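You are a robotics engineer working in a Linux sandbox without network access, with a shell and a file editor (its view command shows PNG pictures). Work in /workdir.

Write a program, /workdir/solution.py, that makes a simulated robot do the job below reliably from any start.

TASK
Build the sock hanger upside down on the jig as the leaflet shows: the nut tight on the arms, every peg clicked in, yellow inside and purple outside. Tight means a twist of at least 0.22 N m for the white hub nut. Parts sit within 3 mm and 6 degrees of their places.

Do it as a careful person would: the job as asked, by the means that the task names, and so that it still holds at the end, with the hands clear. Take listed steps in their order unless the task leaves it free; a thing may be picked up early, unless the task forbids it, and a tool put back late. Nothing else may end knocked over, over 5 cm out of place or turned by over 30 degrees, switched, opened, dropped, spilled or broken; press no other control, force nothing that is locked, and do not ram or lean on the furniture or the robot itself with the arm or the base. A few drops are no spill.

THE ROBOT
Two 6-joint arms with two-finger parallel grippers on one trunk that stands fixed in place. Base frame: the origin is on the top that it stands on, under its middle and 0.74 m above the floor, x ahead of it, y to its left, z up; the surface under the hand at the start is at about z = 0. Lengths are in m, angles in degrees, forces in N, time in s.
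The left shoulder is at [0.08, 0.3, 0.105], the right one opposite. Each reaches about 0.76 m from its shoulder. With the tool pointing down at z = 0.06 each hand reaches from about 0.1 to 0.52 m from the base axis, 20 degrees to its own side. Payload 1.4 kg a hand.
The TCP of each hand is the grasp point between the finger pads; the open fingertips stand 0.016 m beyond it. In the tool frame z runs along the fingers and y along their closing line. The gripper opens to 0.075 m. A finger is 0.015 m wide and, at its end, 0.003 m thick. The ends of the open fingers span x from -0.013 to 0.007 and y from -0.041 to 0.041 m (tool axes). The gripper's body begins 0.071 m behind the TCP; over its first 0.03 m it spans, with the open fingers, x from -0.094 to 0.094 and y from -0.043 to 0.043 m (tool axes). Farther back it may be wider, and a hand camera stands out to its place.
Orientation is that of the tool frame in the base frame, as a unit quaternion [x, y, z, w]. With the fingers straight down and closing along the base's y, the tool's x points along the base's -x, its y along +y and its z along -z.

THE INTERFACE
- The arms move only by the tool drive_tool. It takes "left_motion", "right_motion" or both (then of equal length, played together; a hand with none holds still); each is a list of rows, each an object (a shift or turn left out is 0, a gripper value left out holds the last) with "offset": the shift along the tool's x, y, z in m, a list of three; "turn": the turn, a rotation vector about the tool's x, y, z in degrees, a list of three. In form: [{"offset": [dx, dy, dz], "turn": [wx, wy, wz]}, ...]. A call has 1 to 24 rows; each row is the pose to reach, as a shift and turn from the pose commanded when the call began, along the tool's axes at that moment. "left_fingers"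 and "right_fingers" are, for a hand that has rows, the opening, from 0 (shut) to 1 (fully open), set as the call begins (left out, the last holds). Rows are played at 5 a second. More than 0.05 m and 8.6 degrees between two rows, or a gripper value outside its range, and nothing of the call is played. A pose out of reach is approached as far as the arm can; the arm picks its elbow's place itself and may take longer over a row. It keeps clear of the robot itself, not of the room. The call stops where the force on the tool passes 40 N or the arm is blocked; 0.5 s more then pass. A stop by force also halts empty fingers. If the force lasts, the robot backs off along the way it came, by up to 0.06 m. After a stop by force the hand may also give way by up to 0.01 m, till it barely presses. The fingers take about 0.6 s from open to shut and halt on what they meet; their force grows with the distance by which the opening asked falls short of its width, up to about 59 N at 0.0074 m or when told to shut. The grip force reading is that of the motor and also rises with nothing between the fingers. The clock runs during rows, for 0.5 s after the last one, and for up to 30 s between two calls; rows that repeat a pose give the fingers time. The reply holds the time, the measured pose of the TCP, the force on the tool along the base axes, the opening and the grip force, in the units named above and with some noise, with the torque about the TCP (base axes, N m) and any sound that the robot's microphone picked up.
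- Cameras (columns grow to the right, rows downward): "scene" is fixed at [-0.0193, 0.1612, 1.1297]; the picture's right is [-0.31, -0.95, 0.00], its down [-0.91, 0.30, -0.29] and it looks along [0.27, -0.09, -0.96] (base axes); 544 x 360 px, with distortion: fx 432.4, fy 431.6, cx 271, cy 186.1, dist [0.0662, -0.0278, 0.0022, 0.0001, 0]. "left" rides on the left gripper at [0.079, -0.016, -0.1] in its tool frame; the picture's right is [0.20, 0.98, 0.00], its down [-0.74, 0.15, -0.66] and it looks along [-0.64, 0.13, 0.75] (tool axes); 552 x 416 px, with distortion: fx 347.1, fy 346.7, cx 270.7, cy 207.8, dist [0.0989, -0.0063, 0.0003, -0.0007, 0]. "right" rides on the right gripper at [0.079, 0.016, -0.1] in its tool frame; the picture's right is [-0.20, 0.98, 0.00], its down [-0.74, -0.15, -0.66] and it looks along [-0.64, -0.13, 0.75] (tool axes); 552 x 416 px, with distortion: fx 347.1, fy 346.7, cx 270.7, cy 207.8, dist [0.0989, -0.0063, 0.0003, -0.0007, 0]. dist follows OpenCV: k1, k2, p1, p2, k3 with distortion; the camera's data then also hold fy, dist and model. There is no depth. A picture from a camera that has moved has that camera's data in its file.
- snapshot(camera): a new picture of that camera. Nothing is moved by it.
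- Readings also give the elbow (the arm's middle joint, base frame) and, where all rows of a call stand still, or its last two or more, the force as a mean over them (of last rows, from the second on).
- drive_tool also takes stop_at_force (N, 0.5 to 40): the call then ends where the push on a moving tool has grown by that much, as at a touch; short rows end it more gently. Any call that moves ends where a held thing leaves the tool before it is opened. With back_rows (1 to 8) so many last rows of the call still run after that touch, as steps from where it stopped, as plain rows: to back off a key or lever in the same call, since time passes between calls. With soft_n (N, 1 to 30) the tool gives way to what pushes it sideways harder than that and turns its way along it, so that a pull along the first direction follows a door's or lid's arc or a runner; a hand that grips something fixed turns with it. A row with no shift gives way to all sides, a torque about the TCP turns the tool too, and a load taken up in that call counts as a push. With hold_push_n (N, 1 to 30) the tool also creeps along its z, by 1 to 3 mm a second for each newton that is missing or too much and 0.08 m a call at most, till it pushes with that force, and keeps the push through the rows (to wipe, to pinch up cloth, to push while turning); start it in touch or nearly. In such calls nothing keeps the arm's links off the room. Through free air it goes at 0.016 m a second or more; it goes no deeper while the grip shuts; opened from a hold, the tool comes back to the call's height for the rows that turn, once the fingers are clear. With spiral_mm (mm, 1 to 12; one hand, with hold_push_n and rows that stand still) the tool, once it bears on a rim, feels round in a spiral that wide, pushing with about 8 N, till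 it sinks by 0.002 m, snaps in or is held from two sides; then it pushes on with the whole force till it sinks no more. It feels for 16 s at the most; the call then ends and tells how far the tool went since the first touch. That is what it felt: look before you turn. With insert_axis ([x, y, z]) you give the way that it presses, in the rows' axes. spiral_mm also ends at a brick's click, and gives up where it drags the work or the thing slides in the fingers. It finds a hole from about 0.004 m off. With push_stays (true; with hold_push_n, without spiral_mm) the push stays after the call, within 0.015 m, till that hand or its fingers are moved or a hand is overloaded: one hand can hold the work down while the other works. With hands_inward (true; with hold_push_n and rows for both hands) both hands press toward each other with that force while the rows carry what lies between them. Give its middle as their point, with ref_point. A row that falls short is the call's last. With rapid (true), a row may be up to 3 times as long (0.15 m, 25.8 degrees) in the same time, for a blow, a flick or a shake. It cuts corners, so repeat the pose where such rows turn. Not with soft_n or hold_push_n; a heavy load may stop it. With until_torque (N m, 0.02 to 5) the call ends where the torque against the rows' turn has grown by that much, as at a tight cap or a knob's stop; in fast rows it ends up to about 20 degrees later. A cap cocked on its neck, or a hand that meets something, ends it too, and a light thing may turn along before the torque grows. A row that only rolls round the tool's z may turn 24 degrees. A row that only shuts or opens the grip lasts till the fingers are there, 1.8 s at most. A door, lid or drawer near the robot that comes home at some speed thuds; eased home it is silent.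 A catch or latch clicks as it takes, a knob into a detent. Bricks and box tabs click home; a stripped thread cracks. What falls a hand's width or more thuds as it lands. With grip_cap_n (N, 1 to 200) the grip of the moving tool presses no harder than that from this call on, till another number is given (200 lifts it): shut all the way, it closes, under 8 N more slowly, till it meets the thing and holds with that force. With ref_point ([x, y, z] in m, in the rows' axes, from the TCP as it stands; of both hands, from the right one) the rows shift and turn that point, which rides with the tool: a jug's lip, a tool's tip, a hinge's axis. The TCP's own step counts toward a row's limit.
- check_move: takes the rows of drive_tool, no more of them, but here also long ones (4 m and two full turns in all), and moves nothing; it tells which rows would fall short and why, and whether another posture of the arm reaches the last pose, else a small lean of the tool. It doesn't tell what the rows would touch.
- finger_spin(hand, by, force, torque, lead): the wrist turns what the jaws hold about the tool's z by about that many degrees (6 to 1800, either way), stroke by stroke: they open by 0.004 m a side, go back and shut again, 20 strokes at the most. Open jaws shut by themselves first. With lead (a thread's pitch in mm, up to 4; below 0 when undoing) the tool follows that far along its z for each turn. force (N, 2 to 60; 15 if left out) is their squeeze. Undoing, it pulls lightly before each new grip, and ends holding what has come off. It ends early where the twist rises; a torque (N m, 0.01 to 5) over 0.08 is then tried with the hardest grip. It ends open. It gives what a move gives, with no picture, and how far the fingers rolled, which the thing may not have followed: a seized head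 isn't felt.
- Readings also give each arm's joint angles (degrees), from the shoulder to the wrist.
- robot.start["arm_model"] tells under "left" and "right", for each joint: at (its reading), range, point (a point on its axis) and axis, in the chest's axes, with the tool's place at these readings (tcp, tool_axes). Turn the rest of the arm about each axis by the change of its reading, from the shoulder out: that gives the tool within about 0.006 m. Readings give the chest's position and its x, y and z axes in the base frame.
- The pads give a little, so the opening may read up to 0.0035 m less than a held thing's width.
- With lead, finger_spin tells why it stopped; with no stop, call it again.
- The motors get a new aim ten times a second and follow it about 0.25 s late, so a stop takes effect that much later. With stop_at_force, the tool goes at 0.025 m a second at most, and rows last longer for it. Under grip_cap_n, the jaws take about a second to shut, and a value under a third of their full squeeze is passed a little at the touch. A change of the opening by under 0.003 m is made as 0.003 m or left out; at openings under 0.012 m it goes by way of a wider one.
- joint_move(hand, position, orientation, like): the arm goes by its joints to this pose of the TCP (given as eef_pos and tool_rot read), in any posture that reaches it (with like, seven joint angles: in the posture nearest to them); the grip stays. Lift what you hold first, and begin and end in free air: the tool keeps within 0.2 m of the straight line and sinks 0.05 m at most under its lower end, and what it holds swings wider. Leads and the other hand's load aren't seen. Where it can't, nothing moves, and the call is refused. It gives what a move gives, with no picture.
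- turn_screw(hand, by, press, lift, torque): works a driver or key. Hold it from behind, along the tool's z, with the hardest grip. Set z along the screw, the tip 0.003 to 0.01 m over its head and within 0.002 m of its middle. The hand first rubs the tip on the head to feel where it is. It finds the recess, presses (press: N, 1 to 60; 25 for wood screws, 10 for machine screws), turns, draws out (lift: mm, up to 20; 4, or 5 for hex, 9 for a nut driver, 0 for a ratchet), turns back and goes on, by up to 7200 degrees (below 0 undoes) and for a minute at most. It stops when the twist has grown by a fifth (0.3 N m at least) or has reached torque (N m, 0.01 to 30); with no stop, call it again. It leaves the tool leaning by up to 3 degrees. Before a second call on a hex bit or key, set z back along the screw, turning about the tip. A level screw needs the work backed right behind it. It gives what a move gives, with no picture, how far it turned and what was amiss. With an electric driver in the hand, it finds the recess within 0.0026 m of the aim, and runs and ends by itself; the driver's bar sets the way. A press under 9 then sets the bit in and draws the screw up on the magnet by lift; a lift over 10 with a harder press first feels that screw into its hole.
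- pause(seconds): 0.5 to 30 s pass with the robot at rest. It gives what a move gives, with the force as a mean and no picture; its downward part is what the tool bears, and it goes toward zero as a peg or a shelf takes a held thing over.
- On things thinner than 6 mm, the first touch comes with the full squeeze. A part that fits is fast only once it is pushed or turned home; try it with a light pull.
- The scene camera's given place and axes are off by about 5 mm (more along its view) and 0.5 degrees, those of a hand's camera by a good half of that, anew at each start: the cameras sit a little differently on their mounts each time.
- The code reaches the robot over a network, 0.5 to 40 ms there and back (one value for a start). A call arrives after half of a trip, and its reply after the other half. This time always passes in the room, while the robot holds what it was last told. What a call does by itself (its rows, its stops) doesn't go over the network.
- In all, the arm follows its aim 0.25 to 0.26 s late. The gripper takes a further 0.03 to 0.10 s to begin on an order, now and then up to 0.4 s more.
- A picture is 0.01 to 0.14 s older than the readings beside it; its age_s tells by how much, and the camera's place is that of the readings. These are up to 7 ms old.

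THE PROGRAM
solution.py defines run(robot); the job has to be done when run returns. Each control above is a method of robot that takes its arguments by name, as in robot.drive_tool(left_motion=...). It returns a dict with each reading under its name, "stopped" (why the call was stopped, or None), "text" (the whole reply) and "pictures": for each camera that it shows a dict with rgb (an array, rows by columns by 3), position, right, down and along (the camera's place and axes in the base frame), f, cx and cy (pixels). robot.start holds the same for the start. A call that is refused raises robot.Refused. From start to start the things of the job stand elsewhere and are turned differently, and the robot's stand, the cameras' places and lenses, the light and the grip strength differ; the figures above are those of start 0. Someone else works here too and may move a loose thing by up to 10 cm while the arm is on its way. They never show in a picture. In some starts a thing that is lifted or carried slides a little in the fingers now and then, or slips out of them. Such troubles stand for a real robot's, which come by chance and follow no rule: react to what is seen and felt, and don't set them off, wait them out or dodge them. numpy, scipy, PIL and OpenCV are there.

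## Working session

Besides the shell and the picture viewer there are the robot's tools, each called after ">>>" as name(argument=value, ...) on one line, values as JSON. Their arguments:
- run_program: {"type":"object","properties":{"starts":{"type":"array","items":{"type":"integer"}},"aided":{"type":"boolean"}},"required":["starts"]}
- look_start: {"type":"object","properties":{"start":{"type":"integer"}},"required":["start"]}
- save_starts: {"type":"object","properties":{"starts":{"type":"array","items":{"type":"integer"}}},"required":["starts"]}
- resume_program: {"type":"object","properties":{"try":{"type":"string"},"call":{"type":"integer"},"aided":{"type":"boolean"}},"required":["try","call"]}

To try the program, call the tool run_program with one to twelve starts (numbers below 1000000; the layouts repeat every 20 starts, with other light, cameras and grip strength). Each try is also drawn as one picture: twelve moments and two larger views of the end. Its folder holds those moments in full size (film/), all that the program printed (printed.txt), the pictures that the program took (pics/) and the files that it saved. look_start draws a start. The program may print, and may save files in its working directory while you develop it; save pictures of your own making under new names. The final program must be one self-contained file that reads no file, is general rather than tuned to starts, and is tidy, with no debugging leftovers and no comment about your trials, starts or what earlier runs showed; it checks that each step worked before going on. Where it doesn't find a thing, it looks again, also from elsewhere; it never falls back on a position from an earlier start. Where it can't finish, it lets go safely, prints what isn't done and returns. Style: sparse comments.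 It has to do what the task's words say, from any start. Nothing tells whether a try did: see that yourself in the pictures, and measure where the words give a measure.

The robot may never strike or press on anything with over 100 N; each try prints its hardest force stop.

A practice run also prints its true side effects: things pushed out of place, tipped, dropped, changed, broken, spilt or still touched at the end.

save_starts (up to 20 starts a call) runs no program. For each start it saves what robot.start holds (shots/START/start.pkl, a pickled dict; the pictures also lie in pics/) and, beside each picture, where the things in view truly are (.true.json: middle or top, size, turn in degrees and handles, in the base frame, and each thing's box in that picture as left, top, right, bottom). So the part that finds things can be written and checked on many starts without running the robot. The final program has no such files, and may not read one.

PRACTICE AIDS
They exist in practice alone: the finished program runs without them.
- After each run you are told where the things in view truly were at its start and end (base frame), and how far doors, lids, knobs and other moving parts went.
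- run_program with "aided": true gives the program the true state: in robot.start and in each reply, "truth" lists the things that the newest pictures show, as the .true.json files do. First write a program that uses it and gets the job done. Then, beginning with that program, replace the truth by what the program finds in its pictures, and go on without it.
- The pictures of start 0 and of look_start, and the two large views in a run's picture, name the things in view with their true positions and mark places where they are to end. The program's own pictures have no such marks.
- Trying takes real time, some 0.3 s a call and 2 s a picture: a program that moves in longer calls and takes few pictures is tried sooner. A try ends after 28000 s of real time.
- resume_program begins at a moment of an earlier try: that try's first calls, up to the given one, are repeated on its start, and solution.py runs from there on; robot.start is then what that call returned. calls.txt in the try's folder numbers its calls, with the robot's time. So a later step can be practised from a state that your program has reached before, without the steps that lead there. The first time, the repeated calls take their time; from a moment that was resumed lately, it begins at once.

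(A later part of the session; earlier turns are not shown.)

```bash
cd /workdir && cat src/models.py src/vision.py
```

```text
# ------------------------------------------------------------------ models

JIG_TOP, TRAY_TOP, BLOCK_TOP = 70.0, 16.0, 64.0
PIN_RADIUS, ARM_HEIGHT = 24.0, 15.0
PEG_HOLES = {"yellow": 56.0, "purple": 102.0}
TRAY_HOLES = [(x, y, TRAY_TOP) for x in (-75, -25, 25, 75) for y in (-48, 0, 48)]
LEAFLET_FACE = pose(np.column_stack([(0, -1, 0), (0.5, 0, 0.866), (-0.866, 0, 0.5)]), (0, 0, 2))
LEAFLET_SHEET, LEAFLET_SQUARE = (-210, 210, 0, 297), (107, 197, 22, 106)

PEG_SOLIDS = [lathe([(6.4, 0), (6.4, 2)]),
              mirrored([(6.9, 2), (8.6, 11), (6.3, 42), (3.6, 52)], 11.8),
              lathe([(2.0, -9.5), (3.0, -7.5), (3.0, 0)], n=12)]
FINGER_RINGS = np.array([oblong(-6, 6.2, 0, 2.8, 15.9), oblong(-26.2, 6.5, 0, 7.4, -11),
                         oblong(-75.6, 6.3, 6, 24, -50.5), oblong(-95, 6, 7, 28, -62)])
FINGER_SOLIDS = [FINGER_RINGS[k:k + 2] for k in range(3)]


def hub_solids():
    solids = [lathe([(42, 0), (42, 4.5)], n=48), lathe([(8, 4.5), (8, 38.5), (6, 40.5)]),
              slab(42, 11, -10, 0)]
    wedge = np.array([[(28.2, -7.4, z), (39.2, -13.7, z), (39.2, 13.7, z), (28.2, 7.4, z)]
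                      for z in (4.5, 11.4)])
    pin = lathe([(2.8, 4.5), (2.8, 12.8), (1.8, 13.8)], PIN_RADIUS, n=12)
    for k in range(6):
        solids += [wedge @ about(UP, 60 * k + 30).T, pin @ about(UP, 60 * k).T]
    bends = np.radians(np.arange(0, 271, 30))
    hook = [(0, 0, -10)] + [(15 * math.sin(a), 0, 15 * math.cos(a) - 40) for a in bends]
    return solids + [rod(a, b, 2.8) for a, b in zip(hook, hook[1:])]


class Kind:
    """A sort of thing: its shape, the coloured marks it is found by and the ways it rests."""

    def __init__(self, name, shape, error, marks=None, rests=((0, 0),), period=360, twins=(),
                 play=(0, 0, 0, 0, 0, 0), fitted_above=-1.0):
        self.name, self.shape, self.marks, self.period = name, shape, marks or shape, period
        self.twins, self.play, self.fitted_above = twins, spread(*play), fitted_above
        self.rests = [self.resting(tilt, roll) for tilt, roll in rests]
        turn = math.degrees(error / 1000 / shape.radius)
        A = adjoint(pose(None, shape.centre))
        self.noise = A @ spread(error, error, error, turn, turn, turn) @ A.T

    def resting(self, tilt, roll):
        R = about((1, 0, 0), tilt) @ about(UP, roll)
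        x, y, _ = R @ self.shape.centre
        return pose(R, (-x, -y, -(self.shape.corners @ R[2]).min() if tilt else 0.0))


def spread(x, y, z, tilt_x, tilt_y, yaw):
    """Covariance of a pose from deviations in mm and degrees."""
    return np.diag(np.r_[np.array([x, y, z]) / 1000, np.radians([tilt_x, tilt_y, yaw])] ** 2)


def slotted(name, solids, length, width, top, error):
    slot = slab(length, width, top - 0.1, top)
    return Kind(name, Shape(solids, [(slot[1], UP)], 1.2), error, Shape([slot]), period=180,
                fitted_above=0.05)


JIG = slotted("jig", [slab(290, 270, 58, JIG_TOP), box(100, 120, -125, 125, 0, 58),
                      box(-120, -100, -125, 125, 0, 58)], 47.2, 13.1, JIG_TOP, 0.3)
BLOCK = slotted("block", [slab(90, 60, 0, BLOCK_TOP)], 52, 16, BLOCK_TOP, 0.5)
TRAY = Kind("tray", Shape([slab(190, 132, 0, TRAY_TOP)], step=1.2), 0.3,
            Shape([PEG_SOLIDS[1] + hole for hole in TRAY_HOLES], step=5), period=180,
            fitted_above=0.0155)
LEAFLET = Kind("leaflet", Shape([apply(LEAFLET_FACE, box(*LEAFLET_SHEET, -2, 0)),
                                 box(4, 150, -210, 210, 0, 1)],
                                [(apply(LEAFLET_FACE, oblong(*LEAFLET_SQUARE, 0)),
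                                  LEAFLET_FACE[:3, 2])], 1.5), 2.0, fitted_above=0.0015)
HUB = Kind("hub", Shape(hub_solids()), 0.15, play=(0.5, 0.5, 0.5, 1.5, 1.5, 10),
           rests=[(0, 0)] + [(55, roll) for roll in (0, 180, 30, -30, 150, -150)]
           + [(139, roll) for roll in range(0, 360, 30)],
           twins=[flat(0, 0, 0, yaw) for yaw in range(60, 360, 60)])
ARM = Kind("arm", Shape([box(-8.5, 22, -7, 7, 5, ARM_HEIGHT), box(22, 114, -7, 7, 0, ARM_HEIGHT)],
                        [(ring(x, 0, ARM_HEIGHT, 3.4), UP) for x in (0, *PEG_HOLES.values())]),
           0.1, rests=[(0, 0), (90, 0), (-90, 0), (180, 0)],
           twins=[spun(spun(np.eye(4), (1, 0, 0), roll, (0, 0, 0.0075)), UP, yaw, (0.05275, 0, 0))
                  for roll in (0, 90, 180, 270) for yaw in (0, 180)][1:])
NUT = Kind("nut", Shape([lathe([(27, 0), (27, 3.7)], n=40), lathe([(17.2, 3.7), (17.2, 22)], n=32)],
                        [(ring(0, 0, 22, 8.3, 24), UP), (ring(0, 0, 0, 8.3, 24), -UP)]),
           0.15, rests=[(0, 0), (118, 0), (180, 0)])
PEG = Kind("peg", Shape(PEG_SOLIDS), 0.25, rests=[(90, 0), (94, 90)], play=(0.3, 0.3, 0, 1, 1, 3))
FINGERS = [Kind("finger", Shape([solid * (1, s, 1) for solid in FINGER_SOLIDS]), 0.3,
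                fitted_above=-0.045) for s in (1, -1)]
RAIL = Kind("rail", Shape([box(-95, 7, -60, 60, -85, -59)], step=5), 1.0)


# ---------------------------------------------------------------- pictures

Edges = namedtuple("Edges", "points tangents lands contour rim share")
Fit = namedtuple("Fit", "pose step cov score count")


def ramp(values, zero, one):
    return np.clip((values - zero) / (one - zero), 0, 1)


class View:
    """An undistorted picture of a hand camera, with a soft mask for each colour."""

    def __init__(self, picture, hand):
        self.hand, self.posture = hand, hand.posture
        self.focal = np.array([picture["f"], picture.get("fy", picture["f"])])
        self.middle = np.array([picture["cx"], picture["cy"]])
        self.size = picture["rgb"].shape[1::-1]
        K = np.column_stack([np.eye(3, 2) * self.focal, (*self.middle, 1)])
        dist = np.array(picture.get("dist", np.zeros(5)), float)
        source = cv2.initUndistortRectifyMap(K, dist, None, K, self.size, cv2.CV_32FC2)[0]
        self.inside = ((source > 3) & (source < np.subtract(self.size, 4))).all(2)
        rgb = cv2.remap(np.float32(picture["rgb"]), source, None, cv2.INTER_CUBIC,
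                        borderMode=cv2.BORDER_REPLICATE)
        self.image = cv2.GaussianBlur(rgb, (0, 0), 0.7).clip(1)
        self.gripper = self.silhouette(hand.parts, 5)
        self.colours = self._classify(np.median(self.image[self.gripper], axis=0))

    def _classify(self, grey):
        rgb = self.image / grey
        hue, saturation, value = cv2.split(cv2.cvtColor(rgb, cv2.COLOR_RGB2HSV))
        self.warmth = (rgb[..., 0] - rgb[..., 2]) / value

        def tinted(centre, width, pale, full):
            return (ramp(abs(hue - centre), width + 4, width) * ramp(saturation, pale, full)
                    * ramp(value, 0.6, 0.9))

        around = cv2.morphologyEx(value * (self.warmth > 0.2), cv2.MORPH_CLOSE, np.ones((45, 45)))
        colours = {"teal": tinted(175, 32, 0.15, 0.3), "purple": tinted(272, 32, 0.25, 0.4),
                   "yellow": tinted(51, 13, 0.55, 0.72),
                   "white": ramp(self.warmth, 0.2, 0.1) * ramp(saturation, 0.33, 0.25)
                   * ramp(value, 1.3, 1.7) * ~self.gripper,
                   "black": ramp(value, 1.9, 1.4) * ramp(saturation, 0.35, 0.22),
                   "slot": ramp(value / around.clip(0.1), 0.8, 0.65) * ~self.gripper
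                   * (self.warmth > 0.15)}
        colours["pegs"] = np.maximum(colours["yellow"], colours["purple"])
        return {name: np.float32(mask) for name, mask in colours.items()}

    @property
    def camera(self):
        return self.hand.camera.pose

    def project(self, pts):
        seen = apply(inv(self.camera), pts)
        return seen[..., :2] / seen[..., 2:].clip(0.005) * self.focal + self.middle

    def pixels_per_metre(self, point):
        return self.focal[0] / max(apply(inv(self.camera), point)[2], 0.05)

    def ground(self, uv, height):
        """Where the rays through these pixels come down to a height."""
        camera = self.camera
        rays = (uv - self.middle) / self.focal @ camera[:3, :2].T + camera[:3, 2]
        return camera[:3, 3] + rays * (height - camera[2, 3]) / rays[..., 2:].clip(None, -0.01)

    def lookup(self, image, uv):
        u, v = np.moveaxis(np.clip(uv + 0.5, 0, np.subtract(self.size, 1)).astype(int), -1, 0)
        return image[v, u]

    def paint(self, canvas, shape, T, corner=(0, 0), scale=1.0):
        uv = (self.project(apply(T, shape.corners)) - corner) * scale
        for part in np.split(np.int32(uv.clip(-4000, 4000) * 8), shape.splits):
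            cv2.fillConvexPoly(canvas, cv2.convexHull(part), 1, shift=3)
        return canvas

    def silhouette(self, things, grow):
        canvas = np.zeros(self.size[::-1], np.uint8)
        for thing in things:
            self.paint(canvas, thing.kind.shape, thing.pose)
        return cv2.dilate(canvas, np.ones((2 * grow + 1, 2 * grow + 1))) > 0

    def _peaks(self, uv, normals, reach, colour, outer):
        """Places and strengths of the picture's edges along each normal."""
        steps = np.arange(-math.ceil(reach) - 2, math.ceil(reach) + 2.1, 0.5)
        grid = np.float32(uv[:, None] + normals[:, None] * steps[:, None])
        along = np.float32(normals[:, None, ::-1] * (1.2, -1.2))
        profile = sum(cv2.remap(self.image, grid + k * along, None, cv2.INTER_CUBIC,
                                borderMode=cv2.BORDER_REPLICATE) for k in (-1, 0, 1)) / 3
        slope = np.linalg.norm(profile[:, 4:-2] - profile[:, 2:-4], axis=2)
        before, here, after = slope[:, :-2], slope[:, 1:-1], slope[:, 2:]
        strength = ramp(here, 2.0, 8.0) * (here > before) * (here >= after)
        strength *= 0.6 + 0.4 * here / (here.max(1, keepdims=True) + 1e-6)
        if colour:
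            mask = cv2.remap(self.colours[colour], grid, None, cv2.INTER_LINEAR)
            strength *= mask[:, :-8] * (1 - 0.5 * mask[:, 8:] * outer[:, None])
        bend = np.minimum(before - 2 * here + after, -1e-6)
        return steps[4:-4] + np.clip(0.25 * (before - after) / bend, -0.3, 0.3), strength

    def fit(self, edges, colour, prior, cov, start, reach):
        """The pose near the prior that lays the model's edges on the picture's."""
        shift = inv(prior) @ start
        step = np.r_[shift[:3, 3], rotvec(shift[:3, :3]), 0.0]
        stiffness = np.eye(7) / 0.3 ** 2  # the seventh unknown is the bloom of bright outlines
        stiffness[:6, :6] = np.linalg.inv(cov)
        back = inv(self.camera)
        for width in np.geomspace(max(reach, 2.0), 1.5, 2 + int(2.5 * math.log(max(reach / 2, 1)))):
            T = nudged(prior, step[:6])
            uv, ahead, inward = self.project(apply(T, [
                edges.points, edges.points + edges.tangents, edges.points + 1e-4 * edges.lands]))
            normals = (ahead - uv)[:, ::-1] * (1, -1)
            normals *= np.where((normals * (inward - uv)).sum(1) > 0, -1, 1)[:, None]
            normals /= np.linalg.norm(normals, axis=1, keepdims=True) + 1e-9
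            seen = apply(back @ T, edges.points)
            depth = seen[:, 2:].clip(0.005)
            rate = np.column_stack([normals, -(normals * seen[:, :2] / depth).sum(1)])
            rate = rate * self.focal[0] / depth @ (back @ prior)[:3, :3]
            lever = edges.points @ rotation(step[3:6]).T
            J = np.column_stack([rate, np.cross(lever, rate), edges.contour])
            places, strength = self._peaks(uv, normals, 1.3 * width, colour,
                                           edges.contour & ~edges.rim)
            places += (J @ step)[:, None]
            for _ in range(3):
                match = strength * np.exp(-((places - (J @ step)[:, None]) / width) ** 2)
                best = np.arange(len(J)), match.argmax(1)
                weighted = J.T * match[best] / (0.4 * width) ** 2
                firmness = weighted @ J + stiffness
                step = np.linalg.solve(firmness, weighted @ places[best])
        return Fit(nudged(prior, step[:6]), step[:6], np.linalg.inv(firmness)[:6, :6],
                   match[best].mean(), len(J))


class Patch:
    """The part of a colour mask around a point, on which silhouettes are tried out."""

    def __init__(self, view, mask, centre, radius, reach, hidden):
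        self.view = view
        size = radius * view.pixels_per_metre(centre)
        self.scale = min(1.0, 40 / size)
        self.reach = math.ceil(reach * self.scale)
        half = math.ceil(1.5 * size * self.scale) + self.reach
        steps = np.arange(-half, half + 1) / self.scale
        uv = view.project(centre) + np.stack(np.meshgrid(steps, steps), -1)
        self.corner = uv[self.reach, self.reach]
        spots = view.ground(uv[1::3, 1::3], centre[2])
        clear = np.float32(~hidden(spots.reshape(-1, 3))).reshape(spots.shape[:2])
        inside, colour = view.lookup(view.inside, uv), view.lookup(mask, uv)
        self.clear = np.maximum(cv2.resize(clear, uv.shape[:2]), colour) * inside
        self.votes = (2 * colour - 1) * self.clear

    def match(self, marks, T):
        """Best shift of the marks: explained area, pose, share in sight and share in colour."""
        canvas = np.zeros(np.subtract(self.votes.shape, 2 * self.reach), np.float32)
        self.view.paint(canvas, marks, T, self.corner, self.scale)
        steps = np.linspace(-1, 1, 2 * self.reach + 1) ** 2
        area = canvas.sum() + 1e-6
        gains = cv2.matchTemplate(self.votes, canvas, cv2.TM_CCORR)
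        x, y = cv2.minMaxLoc(gains - 0.03 * area * (steps + steps[:, None]))[3]
        clear = (self.clear[y:y + len(canvas), x:x + len(canvas)] * canvas).sum() + 1e-6
        centre = apply(T, marks.centre)
        uv = self.view.project(centre) + (np.array([x, y]) - self.reach) / self.scale
        moved = shifted(T, self.view.ground(uv, centre[2]) - centre)
        return gains[y, x] / self.scale ** 2, moved, clear / area, (1 + gains[y, x] / clear) / 2
```

```bash
cd /workdir && cat src/world.py
```

```text
# ------------------------------------------------------- what is known where

Posture = namedtuple("Posture", "joints slack opening")

CAMERA_MOUNT = {
    "left": pose(rotation(np.radians((-34.36, -27.97, 74.7))), (0.079, -0.016, -0.1)),
    "right": pose(rotation(np.radians((-29.4, -36.2, 96.85))), (0.079, 0.016, -0.1))}
DRIFT = np.array([0.04, 0.03, 0.03, 0.04, 0.04, 0.04])
EXACT = np.zeros((6, 6))


class Belief:
    """One Kalman filter over the arms' geometry and the poses of all things."""

    def __init__(self):
        self.nodes, self.cov = [], np.zeros((0, 0))

    def enrol(self, node, size):
        self.nodes.append(node)
        self.cov = np.pad(self.cov, (0, size))
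        return slice(len(self.cov) - size, len(self.cov))

    def reset(self, node, cov):
        self.cov[node.slot] = self.cov[:, node.slot] = 0
        self.cov[node.slot, node.slot] = cov

    def relative(self, thing, camera):
        """Sensitivity and covariance of a thing's pose as a camera sees it."""
        H = adjoint(inv(thing.pose)) @ (thing.jacobian() - camera.jacobian())
        return H, H @ self.cov @ H.T + thing.kind.noise

    def update(self, H, cov, fit):
        gain = np.linalg.solve(cov, H @ self.cov).T
        self.cov -= gain @ (cov - fit.cov) @ gain.T
        self.cov = (self.cov + self.cov.T) / 2
        change = gain @ fit.step
        for node in self.nodes:
            if node.known:
                node.correct(change[node.slot])


class Node:
    """An uncertain pose that rides on its parent's."""

    def __init__(self, belief, size=6):
        self.belief, self.slot = belief, belief.enrol(self, size)
        self.parent = self.local = None

    @property
    def known(self):
        return self.local is not None

    @property
    def pose(self):
        return self.parent.pose @ self.local if self.parent else self.local

    def put(self, T, cov, axes=None, parent=None):
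        self.parent, self.local = parent, inv(parent.pose) @ T if parent else T
        self.belief.reset(self, EXACT)
        self.loosen(cov, axes)

    def loosen(self, cov, axes=None):
        A = np.eye(6) if axes is None else adjoint(inv(self.pose) @ axes)
        self.belief.cov[self.slot, self.slot] += A @ cov @ A.T

    def jacobian(self):
        J = self.parent.jacobian() if self.parent else np.zeros((6, len(self.belief.cov)))
        J[:, self.slot] = self.own_jacobian()
        return J

    def own_jacobian(self):
        return adjoint(self.pose)

    def correct(self, change):
        self.local = nudged(self.local, change)


class Thing(Node):
    def __init__(self, belief, kind, colour):
        super().__init__(belief)
        self.kind, self.colour = kind, colour
        self.edge_colour = colour if kind.marks is kind.shape else None
        self.seen_in, self.share, self.mounted = None, 0.0, False

    def __str__(self):
        return f"{self.colour} peg" if self.kind is PEG else self.kind.name

    @property
    def centre(self):
        return apply(self.pose, self.kind.shape.centre)

    def lay(self, T, shift, turn):
        """Take it to rest at T, give or take a shift (mm) and a turn on its support."""
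        self.put(T, self.kind.play)
        self.loosen(spread(shift, shift, 0.1, 0.05, 0.05, turn), pose(None, self.centre))

    def forget(self):
        self.parent = self.local = self.seen_in = None
        self.mounted = False


class Linkage(Node):
    """An arm's true tool pose: each joint has an offset, a sag, a backlash and a drift."""

    def __init__(self, belief, side):
        super().__init__(belief, 24)
        self.side, self.foot = side, np.array([0.06, 0.3 * SIDE[side], 0.0])
        self.parent, self.camera = Node(belief), Node(belief)
        self.parent.local = spun(flat(0.005, 0, 0, 0), (0, 1, 0), -0.9, self.foot + 0.064 * UP)
        self.camera.parent, self.camera.local = self, CAMERA_MOUNT[side]
        self.errors = np.zeros((4, 6))
        self.errors[1], self.errors[2, 0] = (0, 0.05, 0, 0.55, 1.25, 0), 0.13
        self.parts = [Thing(belief, kind, "black") for kind in (*FINGERS, RAIL)]
        self.posture = None
        self.doubt()

    def doubt(self):
        sag = (0, 0.02, 0.02, 0.12, 0.2, 0.2)
        self.belief.reset(self, np.diag(np.r_[1, 1, 1, 2, 2, 3, sag, [0.04] * 6, DRIFT] ** 2))
        self.parent.put(self.parent.pose, spread(6, 6, 3, 0.4, 0.4, 0), pose(None, self.foot))
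        self.belief.reset(self.camera, spread(4, 4, 5, 0.2, 0.2, 0.2))

    def read(self, reply):
        q = np.delete(reply[f"{self.side}_joint angles"], 2)
        tool, points, axes = chain(self.side, q)
        J = twists(points - tool[:3, 3], axes)[:3] * 1000
        miss = (reply[f"{self.side}_eef_pos"] - tool[:3, 3]) * 1000
        q = q + J.T @ np.linalg.solve(J @ J.T + 4 * np.eye(3), miss)
        slack = np.zeros(6)
        if self.posture:
            slack = np.clip(self.posture.slack - (q - self.posture.joints) / 0.17, -1, 1)
        self.take(Posture(q, slack, reply[f"{self.side}_gripper_width"]))

    def take(self, posture):
        if self.posture:
            kept = np.exp(-abs(posture.joints - self.posture.joints) / 3)
            drift = np.arange(self.slot.stop - 6, self.slot.stop)
            self.errors[3] *= kept
            self.belief.cov[drift] *= kept[:, None]
            self.belief.cov[:, drift] *= kept
            self.belief.cov[drift, drift] += (1 - kept ** 2) * DRIFT ** 2
        self.posture = posture
        self.causes = np.array([np.ones(6), gravity_torques(self.side, posture.joints),
                                posture.slack, np.ones(6)])
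        for part, s in zip(self.parts, (0.5, -0.5, 0)):
            part.parent, part.local = self, pose(None, (0, s * posture.opening, 0))
        self.correct(np.zeros(24))

    def correct(self, change):
        self.errors += change.reshape(4, 6)
        self.bias = (self.errors * self.causes).sum(0)
        self.local, *self.joint_axes = chain(self.side, self.posture.joints + self.bias)

    def own_jacobian(self):
        J = adjoint(self.parent.pose) @ twists(*self.joint_axes)
        return np.tile(J, 4) * self.causes.ravel()


def replayed(views):
    """Each view in turn, with its arm's model set back to the posture it had then."""
    for view in views:
        now = view.hand.posture
        view.hand.take(view.posture)
        yield view
        view.hand.take(now)


class World:
    """Finds the things in the hand cameras' pictures and keeps track of them."""

    def __init__(self, belief):
        self.belief, self.leads = belief, []
        self.jig, self.block = Thing(belief, JIG, "slot"), Thing(belief, BLOCK, "slot")
        self.tray, self.leaflet = Thing(belief, TRAY, "pegs"), Thing(belief, LEAFLET, "white")
        self.hub, self.nut = Thing(belief, HUB, "white"), Thing(belief, NUT, "white")
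        self.arms = [Thing(belief, ARM, "teal") for _ in range(6)]
        self.pegs = [Thing(belief, PEG, colour) for colour in PEG_HOLES for _ in range(6)]
        self.parts = [self.hub, self.nut, *self.arms, *self.pegs]
        self.things = [self.tray, *self.arms, self.jig, self.block, self.hub, self.nut,
                       *self.pegs, self.leaflet]

    def present(self):
        return [thing for thing in self.things if thing.known]

    def support(self, point):
        """Height of the top under a point."""
        for stand in (self.jig, self.block, self.tray):
            top = stand.kind.shape.high
            if stand.known and (abs(apply(inv(stand.pose), point)) < top)[:2].all():
                return top[2]
        return 0.0

    def hidden(self, view, skip, pts):
        blocked, eye = np.zeros(len(pts), bool), view.camera[:3, 3]
        for other in view.hand.parts + self.present():
            if other is not skip:
                back = inv(other.pose)
                blocked |= other.kind.shape.blocks(apply(back, eye), apply(back, pts))
        return blocked

    def edges(self, view, thing, T):
        """The thing's edge samples that the view would show if it were at T."""
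        shape, eye = thing.kind.shape, apply(inv(T), view.camera[:3, 3])
        index, contour, lands = shape.outline(eye)
        points, tangents = shape.points[index], shape.tangents[index]
        uv, ahead = view.project(apply(T, [points, points + tangents]))
        length = np.linalg.norm(ahead - uv, axis=1) * (points[:, 2] > thing.kind.fitted_above)
        use = np.flatnonzero(shape.rank[index] < length / (3 if thing.edge_colour else 5))
        use = use[~shape.blocks(eye, points[use])]
        total = max(len(use), 1)
        use = use[view.lookup(view.inside, uv[use])]
        use = use[~self.hidden(view, thing, apply(T, points[use]))]
        return Edges(points[use], tangents[use], lands[use], contour[use], shape.rim[index[use]],
                     len(use) / total)

    def refine(self, view, thing, prior, cov, start, reach):
        for width in ([reach, 3] if reach > 5 else [reach]):
            edges = self.edges(view, thing, start)
            if len(edges.points) < 20:
                return None, edges.share
            fit = view.fit(edges, thing.edge_colour, prior, cov, start, width)
            start = fit.pose
        return fit, edges.share

    def patch(self, view, thing, centre, reach, mask=None):
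        mask = view.colours[thing.colour] if mask is None else mask
        return Patch(view, mask, centre, thing.kind.marks.radius, reach,
                     functools.partial(self.hidden, view, thing))

    def track(self, view, thing, least_share=0.25, least_score=0.45):
        """Update a thing from a view: True if it is there, False if not, None if out of sight."""
        T, kind = thing.pose, thing.kind
        uv = view.project(apply(T, kind.shape.probes[::7]))
        shown = view.lookup(view.inside, uv)
        far = np.linalg.norm(thing.centre - view.camera[:3, 3]) > 0.3 + 5 * kind.shape.radius
        if far or shown.mean() < 0.6 * least_share:
            return None
        H, cov = self.belief.relative(thing, view.hand.camera)
        moves = [view.project(apply(nudged(T, d), kind.shape.probes[::7][shown])) - uv[shown]
                 for d in np.linalg.cholesky(cov).T]
        reach = min(2.5 * math.sqrt(np.square(moves).sum((0, 2)).mean()) + 1.5, 60)
        start = T
        if reach > 15 and kind is PEG and isinstance(thing.parent, Thing):
            return None
        if reach > 9 and kind not in (*FINGERS, LEAFLET):
            patch = self.patch(view, thing, apply(T, kind.marks.centre), reach)
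            _, moved, share, cover = patch.match(kind.marks, T)
            if share > 0.6 and cover > 0.6 and (kind is not TRAY or share > 0.85 or reach < 25):
                start, reach = moved, 6 + reach / 5
            elif reach > 18:
                return False if share > 0.8 and thing.edge_colour else None
        fit, share = self.refine(view, thing, T, cov, start, reach)
        if fit is None or share < least_share:
            return None
        surprise = fit.step @ np.linalg.solve(cov, fit.step)
        note("fit", view, thing, fit, share, reach, surprise)  # DEV
        if fit.score < least_score or surprise > 30:
            return False
        self.belief.update(H, cov, fit)
        thing.seen_in, thing.share = view, share
        return True

    def identify(self, view, thing):
        """Switch to a look-alike pose of the thing where that fits the view better."""
        cov = self.belief.relative(thing, view.hand.camera)[1]
        best, best_score = np.eye(4), 0.0
        for k, twin in enumerate([np.eye(4), *thing.kind.twins]):
            T, A = thing.pose @ twin, adjoint(inv(twin))
            fit, _ = self.refine(view, thing, T, A @ cov @ A.T, T, 4)
            score = fit.score + 0.01 * (k == 0) + 0.03 * (T[2, 2] > 0.9) if fit else 0.0
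            if score > best_score:
                best, best_score = twin, score
        A, slot = adjoint(inv(best)), thing.slot
        thing.local = thing.local @ best
        self.belief.cov[slot] = A @ self.belief.cov[slot]
        self.belief.cov[:, slot] = self.belief.cov[:, slot] @ A.T

    def observe(self, view):
        for thing in self.present():
            if thing.seen_in is not view:
                self.track(view, thing)

    def discover(self, view, things):
        """Try the missing ones of these things on the blobs that nothing known explains."""
        for colour in dict.fromkeys(thing.colour for thing in things if not thing.known):
            alike = [t for t in self.present() if t.edge_colour == colour or t is self.leaflet]
            mask = view.colours[colour] * view.inside * ~view.silhouette(alike, 3)
            solid = cv2.morphologyEx(np.uint8(mask > 0.5), cv2.MORPH_OPEN, np.ones((3, 3)))
            grow = 45 if colour == "pegs" else 3
            count, labels = cv2.connectedComponents(cv2.dilate(solid, np.ones((grow, grow))))
            areas = np.bincount(labels[solid > 0], minlength=count)
            for label in [k for k in np.argsort(-areas)[:12] if areas[k] > 40]:
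                blob = (labels == label) * mask
                missing = {t.kind: t for t in things if t.colour == colour and not t.known}
                self._explain(view, blob, missing.values())

    def _explain(self, view, blob, things):
        uv, area = np.argwhere(blob > 0.5).mean(0)[::-1], blob.sum()
        guesses = [(*match, thing) for thing in things
                   for match in self._guess(view, thing, blob, uv, area)]
        guesses.sort(key=lambda guess: -guess[0])
        best = None
        for gain, T, share, cover, thing in guesses[:6]:
            if share < 0.8 or cover < 0.7 or gain < 0.25 * area:
                continue
            thing.lay(T, 5, 5)
            cov = self.belief.relative(thing, view.hand.camera)[1]
            fit, _ = self.refine(view, thing, T, cov, T, 8 if thing.edge_colour else 20)
            thing.forget()
            if fit and (best is None or fit.score + gain / area > best[0]):
                best = fit.score + gain / area, thing, T, fit.pose
        if best:
            _, thing, T, fitted = best
            centre, goal = (apply(U, thing.kind.marks.centre) for U in (T, fitted))
            turn = math.degrees(rotvec(fitted[:3, :3] @ T[:3, :3].T)[2])
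            goal = view.ground(view.project(goal), centre[2])
            thing.lay(shifted(spun(T, UP, turn, centre), goal - centre), 2, 2)
            self.identify(view, thing)
            thing.lay(thing.pose, 40, 6)
            if not self._crowded(thing) and self.track(view, thing, 0.3 if thing is self.jig else 0.6, 0.55 if thing.colour == "white" else 0.68):
                note("found", view, thing)  # DEV
                return
            thing.forget()
        if guesses:
            gain, T, _, cover, thing = guesses[0]
            spot = view.ground(uv, apply(T, thing.kind.marks.centre)[2])
            self.leads.append((cover, thing.colour, spot))

    def _crowded(self, thing):
        reach = 0.03 if thing.kind is ARM else 0.008
        return any(other is not thing and other.kind is thing.kind
                   and np.linalg.norm(other.centre - thing.centre) < reach
                   and other.seen_in is not self.newest for other in self.present())

    def _guess(self, view, thing, blob, uv, area):
        kind, floor = thing.kind, 0.0
        if thing in self.parts:
            floor = next(top for top in (JIG_TOP / 1000, TRAY_TOP / 1000, 0.0)
                         if not top or self.support(view.ground(uv, top + 0.01)) == top)
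        patches = {}
        for rest in kind.rests:
            standing = kind is HUB and rest[2, 2] > 0.9
            rest = shifted(rest, UP * (max(floor, BLOCK_TOP / 1000) if standing else floor))
            height = round(apply(rest, kind.marks.centre)[2], 3)
            spot = view.ground(uv, height)
            size = area / (kind.marks.radius * view.pixels_per_metre(spot)) ** 2
            if not (0.02 < size < 4 and np.linalg.norm(spot - view.hand.foot) < 0.85):
                continue
            if height not in patches:
                reach = 0.45 * kind.marks.radius * view.pixels_per_metre(spot)
                patches[height] = self.patch(view, thing, spot, reach, blob)
            round_one = kind is NUT and abs(rest[2, 2]) > 0.9
            step = 360 if round_one else 15 if thing.colour == "white" else 6
            for yaw in range(0, kind.period, step):
                yield patches[height].match(kind.marks, flat(*spot[:2], 0, yaw) @ rest)

    def locate_tray(self, views):
        """Search for the tray's pattern of pegs, and tell the colour in each hole."""
        cell = 0.005
        grid = np.moveaxis(np.mgrid[-0.1:0.8:cell, -0.8:0.8:cell, 0.045:0.061:0.015], 0, -1)
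        yellow = purple = looks = 0.0
        for view in replayed(views):
            uv = view.project(grid)
            weight = view.lookup(view.inside & ~view.gripper, uv)
            weight = weight / np.square(grid - view.camera[:3, 3]).sum(-1)
            yellow += (view.lookup(view.colours["yellow"], uv) * weight).sum(-1)
            purple += (view.lookup(view.colours["purple"], uv) * weight).sum(-1)
            looks += weight.sum(-1)
        shade = cv2.GaussianBlur((yellow - purple) / (looks + 10), (0, 0), 1)
        best = (0.15, None, None)
        for yaw in range(0, 180, 2):
            holes = np.round(apply(flat(0, 0, 0, yaw), TRAY_HOLES)[:, :2] / 1000 / cell).astype(int)
            score = np.mean([np.roll(abs(shade), -hole, (0, 1)) for hole in holes], axis=0)
            at = np.unravel_index(score.argmax(), score.shape)
            if score[at] > best[0]:
                best = score[at], flat(*grid[at][0, :2], 0, yaw), (holes + at) % shade.shape
        note("tray", best[0])  # DEV
        if best[1] is not None:
            self.tray.lay(best[1], 5, 2)
            for peg, k in zip(self.pegs, np.argsort(-shade[tuple(best[2].T)])):
                self.stand_in_tray(peg, k)

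    def stand_in_tray(self, peg, k):
        hole = self.tray.pose @ pose(None, np.divide(TRAY_HOLES[k], 1000))
        peg.put(hole, spread(0.3, 0.3, 0.1, 0.7, 0.7, 3), parent=self.tray)

    def locate_leaflet(self, views):
        """Search behind the jig for the sheet, which is cooler in tone than all around it."""
        def border(x0, x1, y0, y1, out):
            loop = oblong(x0 - out, x1 + out, y0 - out, y1 + out, 0)
            return np.concatenate(np.linspace(loop, np.roll(loop, -1, 0), 7)[1:-1])

        pairs = [np.concatenate([border(*LEAFLET_SHEET, out), border(*LEAFLET_SQUARE, -out)])
                 for out in (-6, 9)]
        axes = self.jig.pose @ flat(0, 0, 0, 90)
        axes = axes @ flat(0, 0, 0, 0 if axes[:2, 0] @ (axes[:2, 3] + (0.3, 0)) > 0 else 180)
        poses = np.array([axes @ flat(x, y, 0, yaw) for x in np.arange(0.13, 0.31, 0.008)
                          for y in np.arange(-0.24, 0.245, 0.01) for yaw in range(-15, 16, 3)])
        pts = apply(LEAFLET_FACE, pairs) / 1000
        pts = np.einsum("nij,abj->anbi", poses[:, :3, :3], pts) + poses[:, None, :3, 3]
        score = np.zeros(len(poses))
        for view in replayed(views):
            if view.lookup(view.inside, view.project(pts[0, ::50])).mean() > 0.2:
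                uv = view.project(pts)
                usable = view.inside & ~view.gripper & ~view.silhouette([self.jig], 2)
                paper, beside = view.lookup(view.warmth, uv)
                contrast = np.clip(beside - paper, -0.15, 0.15) * (paper < 0.1)
                score += (contrast * view.lookup(usable, uv).all(0)).sum(1)
        note("leaflet", score.max(), np.percentile(score, 99))  # DEV
        if score.max() > 2:
            self.leaflet.lay(poses[score.argmax()], 5, 1.5)

    def digest(self, views, wanted):
        """Calibrate the arms afresh from a set of views, and map the table."""
        self.leads = []
        for hand in {view.hand for view in views}:
            hand.doubt()
        for thing in self.present():
            if thing in wanted:
                thing.forget()
            elif not thing.parent:
                thing.lay(thing.pose, 8, 2)
        for view in replayed(views):
            self.newest = view
            if view.posture.opening > 0.03:
                for finger in view.hand.parts[:2]:
                    self.track(view, finger)
            self.observe(view)
            self.discover(view, wanted)
            self.observe(view)

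    def survey(self, views):
        self.digest(views, [*self.arms, self.jig])
        self.locate_tray(views)
        self.digest(views, [*self.arms, self.jig, self.block])
        self.locate_tray(views)
        if self.jig.known:
            self.locate_leaflet(views)
        self.digest(views, [*self.arms, self.hub, self.nut])
```

```bash
cd /workdir && cat dev/off.py dev/t1.py dev/t4.py dev/ed.py dev/xlib.py dev/x4.py dev/mos.py dev/common.py
```

```text
# offline helpers on the real sources
from common import *
import json
NOTES=[]
def note(*a): NOTES.append(a)
load_src(['kin','shape','models','vision','world'],globals())
def draw(w,view,scale=1.0,things=None):
    im=cv2.resize(np.uint8(view.image.clip(0,255))[...,::-1],None,fx=scale,fy=scale,interpolation=cv2.INTER_CUBIC)
    for t in (things or w.present()+view.hand.parts[:2]):
        e=w.edges(view,t,t.pose)
        for u in view.project(apply(t.pose,e.points)): cv2.circle(im,tuple((((u+.5)*scale-.5)*16).astype(int).tolist()),13,(0,0,255),-1,cv2.LINE_AA,4)
    return im
def truths(L):
    tr={}
    for e in L:
        for t in (e.get('truth') or e['r'].get('truth') or []): tr[(t['name'],tuple(t['centre']))]=t
    return list(tr.values())
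def load_views(path,tags=None):
    L=pickle.load(open(path,'rb')); b=Belief(); H={h:Linkage(b,h) for h in SIDE}; w=World(b); views=[]; NOTES.clear()
    for e in L:
        for h in H: H[h].read(e['r'])
        if e['kind']=='start': views+=[View(e['r']['pictures'][h],H[h]) for h in H]
        if e['kind']=='snap' and (not tags or e['tag'] in tags): views.append(View(e['pic'],H[e['h']]))
    views.sort(key=lambda v:v.hand.side); return L,H,w,views
def table_frame(st):
    tr=json.load(open(f'/workdir/shots/{st%20}/pics/000_scene.true.json'))['things']
    p0=[t for t in tr if 'yellow' in t['name']][0]; c=p0['centre'][:2] if st%20!=5 else (.177,-.14)
    return flat(*c,0,p0['yaw']+90)@flat(0.048,-0.075,0,0)
def shownotes(views,start=0,skip=()):
    last=None
    for n in NOTES[start:]:
        if n[0] in('fit','found') and str(n[2])[-3:] not in skip:
            if n[1] is not last: print('\n',views.index(n[1]),end=': '); last=n[1]
            print(f"{str(n[2])[:3]} {n[3].score*100:.0f} r{n[5]:.0f} x{n[6]:.0f}" if n[0]=='fit' else 'NEW',end='|')
    print()
from off import *
def go(path,verbose=False):
    L=pickle.load(open(path,'rb')); b=Belief(); H={h:Linkage(b,h) for h in SIDE}; w=World(b); views=[]; t0=time.time(); NOTES.clear()
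    for e in L:
        for h in H: H[h].read(e['r'])
        if e['kind']=='start': views+=[View(e['r']['pictures'][h],H[h]) for h in H]
        if e['kind']=='snap': views.append(View(e['pic'],H[e['h']]))
    views.sort(key=lambda v:v.hand.side)
    w.survey(views); tr=truths(L)
    out=[]
    for t in w.parts[:8]:
        if not t.known: out.append(f'{t}?'); continue
        c=min((x for x in tr if x['name'].endswith(t.kind.name)),key=lambda x:np.linalg.norm(x['centre']-t.centre))
        out.append(f"{str(t)[0]}{np.linalg.norm(c['centre']-t.centre)*1e3:.0f}"+('' if t.kind is NUT else f"/{wrap(heading(t.pose[:3,0])-c['yaw']):.0f}")+(f"t{angle(t.pose[:3,2],UP):.0f}" if t.pose[2,2]<.99 else ''))
    print(path[5:-8],f'{time.time()-t0:.0f}s',' '.join(out),[str(t) for t in (w.jig,w.tray,w.block,w.leaflet) if not t.known],'leads',len(w.leads),[np.round(n[1],2).item() for n in NOTES if n[0] in('leaflet','tray')])
    if verbose:
        last=None
        for n in NOTES[[i for i,n in enumerate(NOTES) if n[0]=='leaflet'][0]:]:
            if n[0] in('fit','found'):
                if n[1] is not last: print('\n',views.index(n[1]),end=': '); last=n[1]
                print(f"{str(n[2])[:3]} {n[3].score:.2f} r{n[5]:.0f} x{n[6]:.0f}" if n[0]=='fit' else 'NEW',end='|')
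    return w,views
if __name__=='__main__':
    for a in sys.argv[1:]:
        w,views=go(glob.glob(f'runs/00[78]_start{a.strip("v")}/log.pkl')[0],'v' in a)
    ims=[]
    for v in views: v.hand.take(v.posture); ims.append(draw(w,v))
    mos(ims,'v/a.png',5,.6)
from off import *
from scipy.optimize import minimize
from scipy.linalg import block_diag
D=sum((pickle.load(open(f,'rb')) for f in sys.argv[1:]),[]); sets=[]
for key in dict.fromkeys((d['st'],d['h']) for d in D):
    F={};Y=[];N=[];JJ=[];h=key[1]
    for d in D:
        if (d['st'],d['h'])!=key: continue
        q=d['q']; T,P,A=chain(h,q); C=d['C0']; R=C[:3,:3]; c=C[:3,3]
        tw=lambda a,p:np.r_[R.T@np.cross(a,c-p)*1e3*np.pi/180,R.T@a]; tr=lambda v:np.r_[R.T@v,0,0,0]
        J=np.array([tw(a,p) for a,p in zip(A,P)]).T; r=np.radians(q-[0,0,95,75,90,0]); tau=gravity_torques(h,q)
        f=dict(free=np.hstack([J,np.eye(6),np.array([tw(np.eye(3)[i],P[0]) for i in (0,1)]).T,np.array([tr(v) for v in np.eye(3)]).T]))
        for j in range(6): f[f's{j}']=J[:,j:j+1]*[np.sin(r[j]),np.cos(r[j])-1]; f[f'S{j}']=J[:,j:j+1]*[np.sin(3*r[j]),np.cos(3*r[j])-1]; f[f'b{j}']=J[:,j:j+1]*d['slack'][j]
        for j in range(1,6): f[f'g{j}']=J[:,j:j+1]*tau[j]; f[f'G{j}']=J[:,j:j+1]*np.tanh(tau[j]/(.2 if j==1 else .02))
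        l1,l2=unit(P[2]-P[1]),unit(P[3]-P[2])
        f['len']=np.array([tr(l1),tr(l2),tr(unit(P[4]-P[3]))]).T; f['side']=np.array([tr(A[1]),tr(np.cross(A[1],UP)),tr(A[4])]).T
        f['tilt']=np.array([tw(np.cross(A[1],UP),P[1]),tw(l1,P[2]),tw(np.cross(l1,A[1]),P[2]),tw(l2,P[3]),tw(np.cross(l2,A[1]),P[3]),tw(np.cross(A[3],A[4]),P[4]),tw(np.cross(A[4],A[5]),P[4])]).T
        S=np.diag([1e3]*3+[57.3]*3)
        for n in f: F.setdefault(n,[]).append(f[n])
        Y.append(S@d['y']+J@((d['err'][1]-[0,.05,0,.55,1.25,0])*tau+d['err'][2]*d['slack'])); N.append(S@d['N']@S); JJ.append(J)
    F={n:np.vstack(v) for n,v in F.items()}; K={n:v@v.T for n,v in F.items()}; K['meas']=block_diag(*N)
    for j in range(6): K[f'n{j}']=block_diag(*[np.outer(J[:,j],J[:,j]) for J in JJ])
    sets.append((np.concatenate(Y),K,F))
names=list(sets[0][1])[1:]
def nll(x):
    v=0;g=np.zeros(len(x))
    for y,K,F in sets:
        S=K['free']+sum(np.exp(2*a)*K[n] for a,n in zip(x,names)); Si=np.linalg.inv(S); al=Si@y; v+=.5*y@al+.5*np.linalg.slogdet(S)[1]; W=Si-np.outer(al,al)
        g+=[np.exp(2*a)*(W*K[n]).sum() for a,n in zip(x,names)]
    return v,g
r=minimize(nll,np.full(len(names),-1.5),jac=True,method='L-BFGS-B',bounds=[(-6,3)]*len(names))
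print(r.fun,{n:round(float(np.exp(a)),3) for a,n in zip(r.x,names) if a>-4.5})
E={}
for y,K,F in sets:
    al=np.linalg.solve(K['free']+sum(np.exp(2*a)*K[n] for a,n in zip(r.x,names)),y)
    for a,n in zip(r.x,names):
        if n in F and a>-3.3: E.setdefault(n,[]).append(np.exp(2*a)*F[n].T@al)
for n,v in E.items(): print(n,np.mean(v,0),np.std(v,0),end='; ')
def ed(path,*pairs):
    path='/workdir/src/'+path+'.py' if '/' not in path else path
    s=open(path).read()
    for a,b in zip(pairs[::2],pairs[1::2]):
        if isinstance(a,tuple):
            assert s.count(a[0])==1,(s.count(a[0]),a[0]); i=s.index(a[0]); j=s.index(a[1],i+1) if a[1] else len(s); s=s[:i]+b+s[j:]
        else:
            assert s.count(a)==1,(s.count(a),a); s=s.replace(a,b)
    open(path,'w').write(s)

import pickle, time, os, sys, traceback
np.set_printoptions(precision=2,suppress=True,linewidth=200)
LOG=[]
class X:
    def __init__(s,robot):
        s.robot=robot; s.cmd={h:downward((0.4,0.3*SIDE[h],0.12),0) for h in SIDE}; s.r=robot.start; s.tag=''
        LOG.append(dict(kind='start',r=robot.start))
    def q(s,h): return np.delete(s.r[h+'_joint angles'],2)
    def play(s,h,Ts,f=None,**kw):
        if f is not None: kw[h+'_fingers']=f
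        while Ts:
            part,Ts=Ts[:24],Ts[24:]
            rows=[]
            for T in part:
                D=inv(s.cmd[h])@T
                rows.append({'offset':D[:3,3].tolist(),'turn':np.degrees(rotvec(D[:3,:3])).tolist()})
            s.r=s.robot.drive_tool(**{h+'_motion':rows},**kw); s.cmd[h]=part[-1]
            LOG.append(dict(kind='move',h=h,r=s.r,cmd=s.cmd[h],tag=s.tag))
            if s.r['stopped']: print('STOPPED',s.r['stopped']); break
        return s.r
    def go(s,h,T,f=None,hold=1,step=0.03,**kw):
        assert inverse(h,T) is not None,(h,T)
        d,a=gap(s.cmd[h],T); n=max(1,int(np.ceil(max(d/step,a/8))))
        return s.play(h,[between(s.cmd[h],T,u) for u in list(np.linspace(0,1,n+1)[1:])+[1]*hold],f,**kw)
    def jm(s,h,T):
        s.r=s.robot.joint_move(hand=h,position=T[:3,3].tolist(),orientation=Rotation.from_matrix(T[:3,:3]).as_quat().tolist()); s.cmd[h]=T
        LOG.append(dict(kind='move',h=h,r=s.r,cmd=s.cmd[h],tag=s.tag))
    def show(s,h,t=''):
        r=s.r;T=s.cmd[h]
        print(t,h,r['clock'],(np.array(r[h+'_eef_pos'])-T[:3,3])*1e3,s.q(h)-inverse(h,T),r[h+'_ft_force'],r[h+'_gripper_width'],r[h+'_grip_force'])
    def snap(s,h):
        r=s.robot.snapshot(camera=h); LOG.append(dict(kind='snap',h=h,r=s.r,pic=r['pictures'][h],truth=r.get('truth'),tag=s.tag)); return r
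    def aim(s,h,target,dist,yaw,lean0=0,sway=0,zmin=0.11):
        for lean in range(lean0,60,3):
            base=heading(np.array(target)-(0.06,0.3*SIDE[h],0))
            R=about(direction(base+90),-lean)@about(direction(base),sway)@downward((0,0,0),base+yaw)[:3,:3]
            cam=np.array([0.079,-0.016*SIDE[h],-0.1]); al=unit([-0.45,0.1*SIDE[h],0.89])
            T=pose(R,np.array(target)-R@(cam+al*dist))
            T[2,3]=max(T[2,3],zmin)
            if inverse(h,T,4) is not None: return T
def run(robot):
    try: main(X(robot))
    except Exception: traceback.print_exc(file=sys.stdout)
    pickle.dump(LOG,open('log.pkl','wb'))
SWEEP=[(0,.24,.2,25,0),(35,.24,.2,25,0),(65,.24,.2,25,0),(65,.2,.16,5,20),(65,.18,.16,3,-85),(35,.24,.16,5,-30),(10,.24,.16,5,60),(-20,.24,.16,5,0),(-35,.24,.2,25,0),(-70,.22,.18,15,0),(-65,.18,.16,3,85)]
def sweep(h):
    for az,r,z,lean,roll in SWEEP:
        a=-az*SIDE[h]; yield downward((0.06,0.3*SIDE[h],z)+r*direction(a),a,lean)@pose(about(UP,roll*SIDE[h]))
def jgo(x,h,T,f=None):
    a,b=inverse(h,x.cmd[h],-3),inverse(h,T); n=2
    while True:
        Ts=[forward(h,a+(b-a)*u) for u in np.linspace(0,1,n)]
        if all(gap(A,B)[0]<.04 and gap(A,B)[1]<8 for A,B in zip(Ts,Ts[1:])): break
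        n+=1
    x.play(h,Ts[1:]+Ts[-1:]*2,f)
def main(x):
    for h in SIDE:
        x.jm(h,downward((0.37,0.3*SIDE[h],0.17),0,12))
    for h in SIDE:
        x.tag='survey'
        for T in sweep(h):
            jgo(x,h,T,0.05); x.snap(h)
            if any('reach' in k for k in x.r): print('short',h,T[:3,3])
import sys,cv2,numpy as np,os
def mos(files,out,cols=3,scale=1.0,crop=None):
    ims=[]
    for f in files:
        im=cv2.imread(f) if isinstance(f,str) else f
        if crop: im=im[crop[1]:crop[3],crop[0]:crop[2]]
        im=cv2.resize(im,None,fx=scale,fy=scale,interpolation=cv2.INTER_CUBIC if scale>1 else cv2.INTER_AREA)
        if isinstance(f,str): cv2.putText(im,os.path.basename(f)[:-4],(4,16),0,0.55,(0,0,255),2)
        ims.append(im)
    h=max(i.shape[0] for i in ims);w=max(i.shape[1] for i in ims)
    cols=min(cols,len(ims));rows=(len(ims)+cols-1)//cols
    M=np.zeros((rows*h,cols*w,3),np.uint8)
    for k,i in enumerate(ims): M[k//cols*h:k//cols*h+i.shape[0],k%cols*w:k%cols*w+i.shape[1]]=i
    cv2.imwrite(out,M)
if __name__=='__main__':
    mos(sys.argv[4:],sys.argv[1],int(sys.argv[2]),float(sys.argv[3]))
import sys,pickle,glob,os,time
sys.path.insert(0,'/workdir/dev')
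from mos import mos
import numpy as np
np.set_printoptions(precision=2,suppress=True,linewidth=200)
def load_src(names,g):
    for n in names: exec(compile(open(f'/workdir/src/{n}.py').read(),f'/workdir/src/{n}.py','exec'),g)
import cv2
```

View /workdir/start0/pics/000_scene.png

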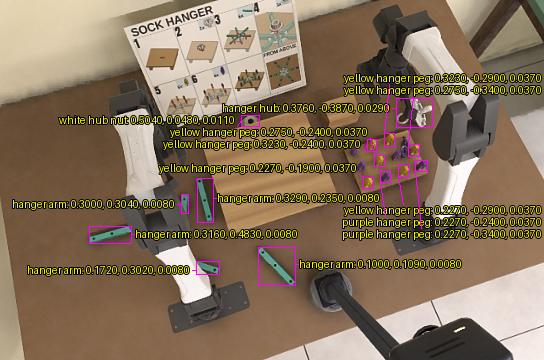

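```bash
cd /workdir && ls v runs runs/005_start7 runs/006_start7 | head -120; python3 dev/mos.py v/all.png 4 0.85 $(for i in $(seq 0 19); do echo shots/$i/pics/000_scene.png; done)
```

```text
runs:
002_start0
003_start3
004_start3
005_start10
005_start15
005_start7
006_start7
007_start0
007_start1
007_start2
007_start3
007_start4
007_start5
007_start6
007_start7
007_start8
007_start9

runs/005_start7:
calls.txt
film
film.png
log.pkl
pics
printed.txt
solution.py

runs/006_start7:
calls.txt
film
film.png
log.pkl
pics
printed.txt
solution.py

v:
a.png
b.png
m0.png
m12.png
m16.png
m4.png
m8.png
sc_a.png
sc_b.png
```

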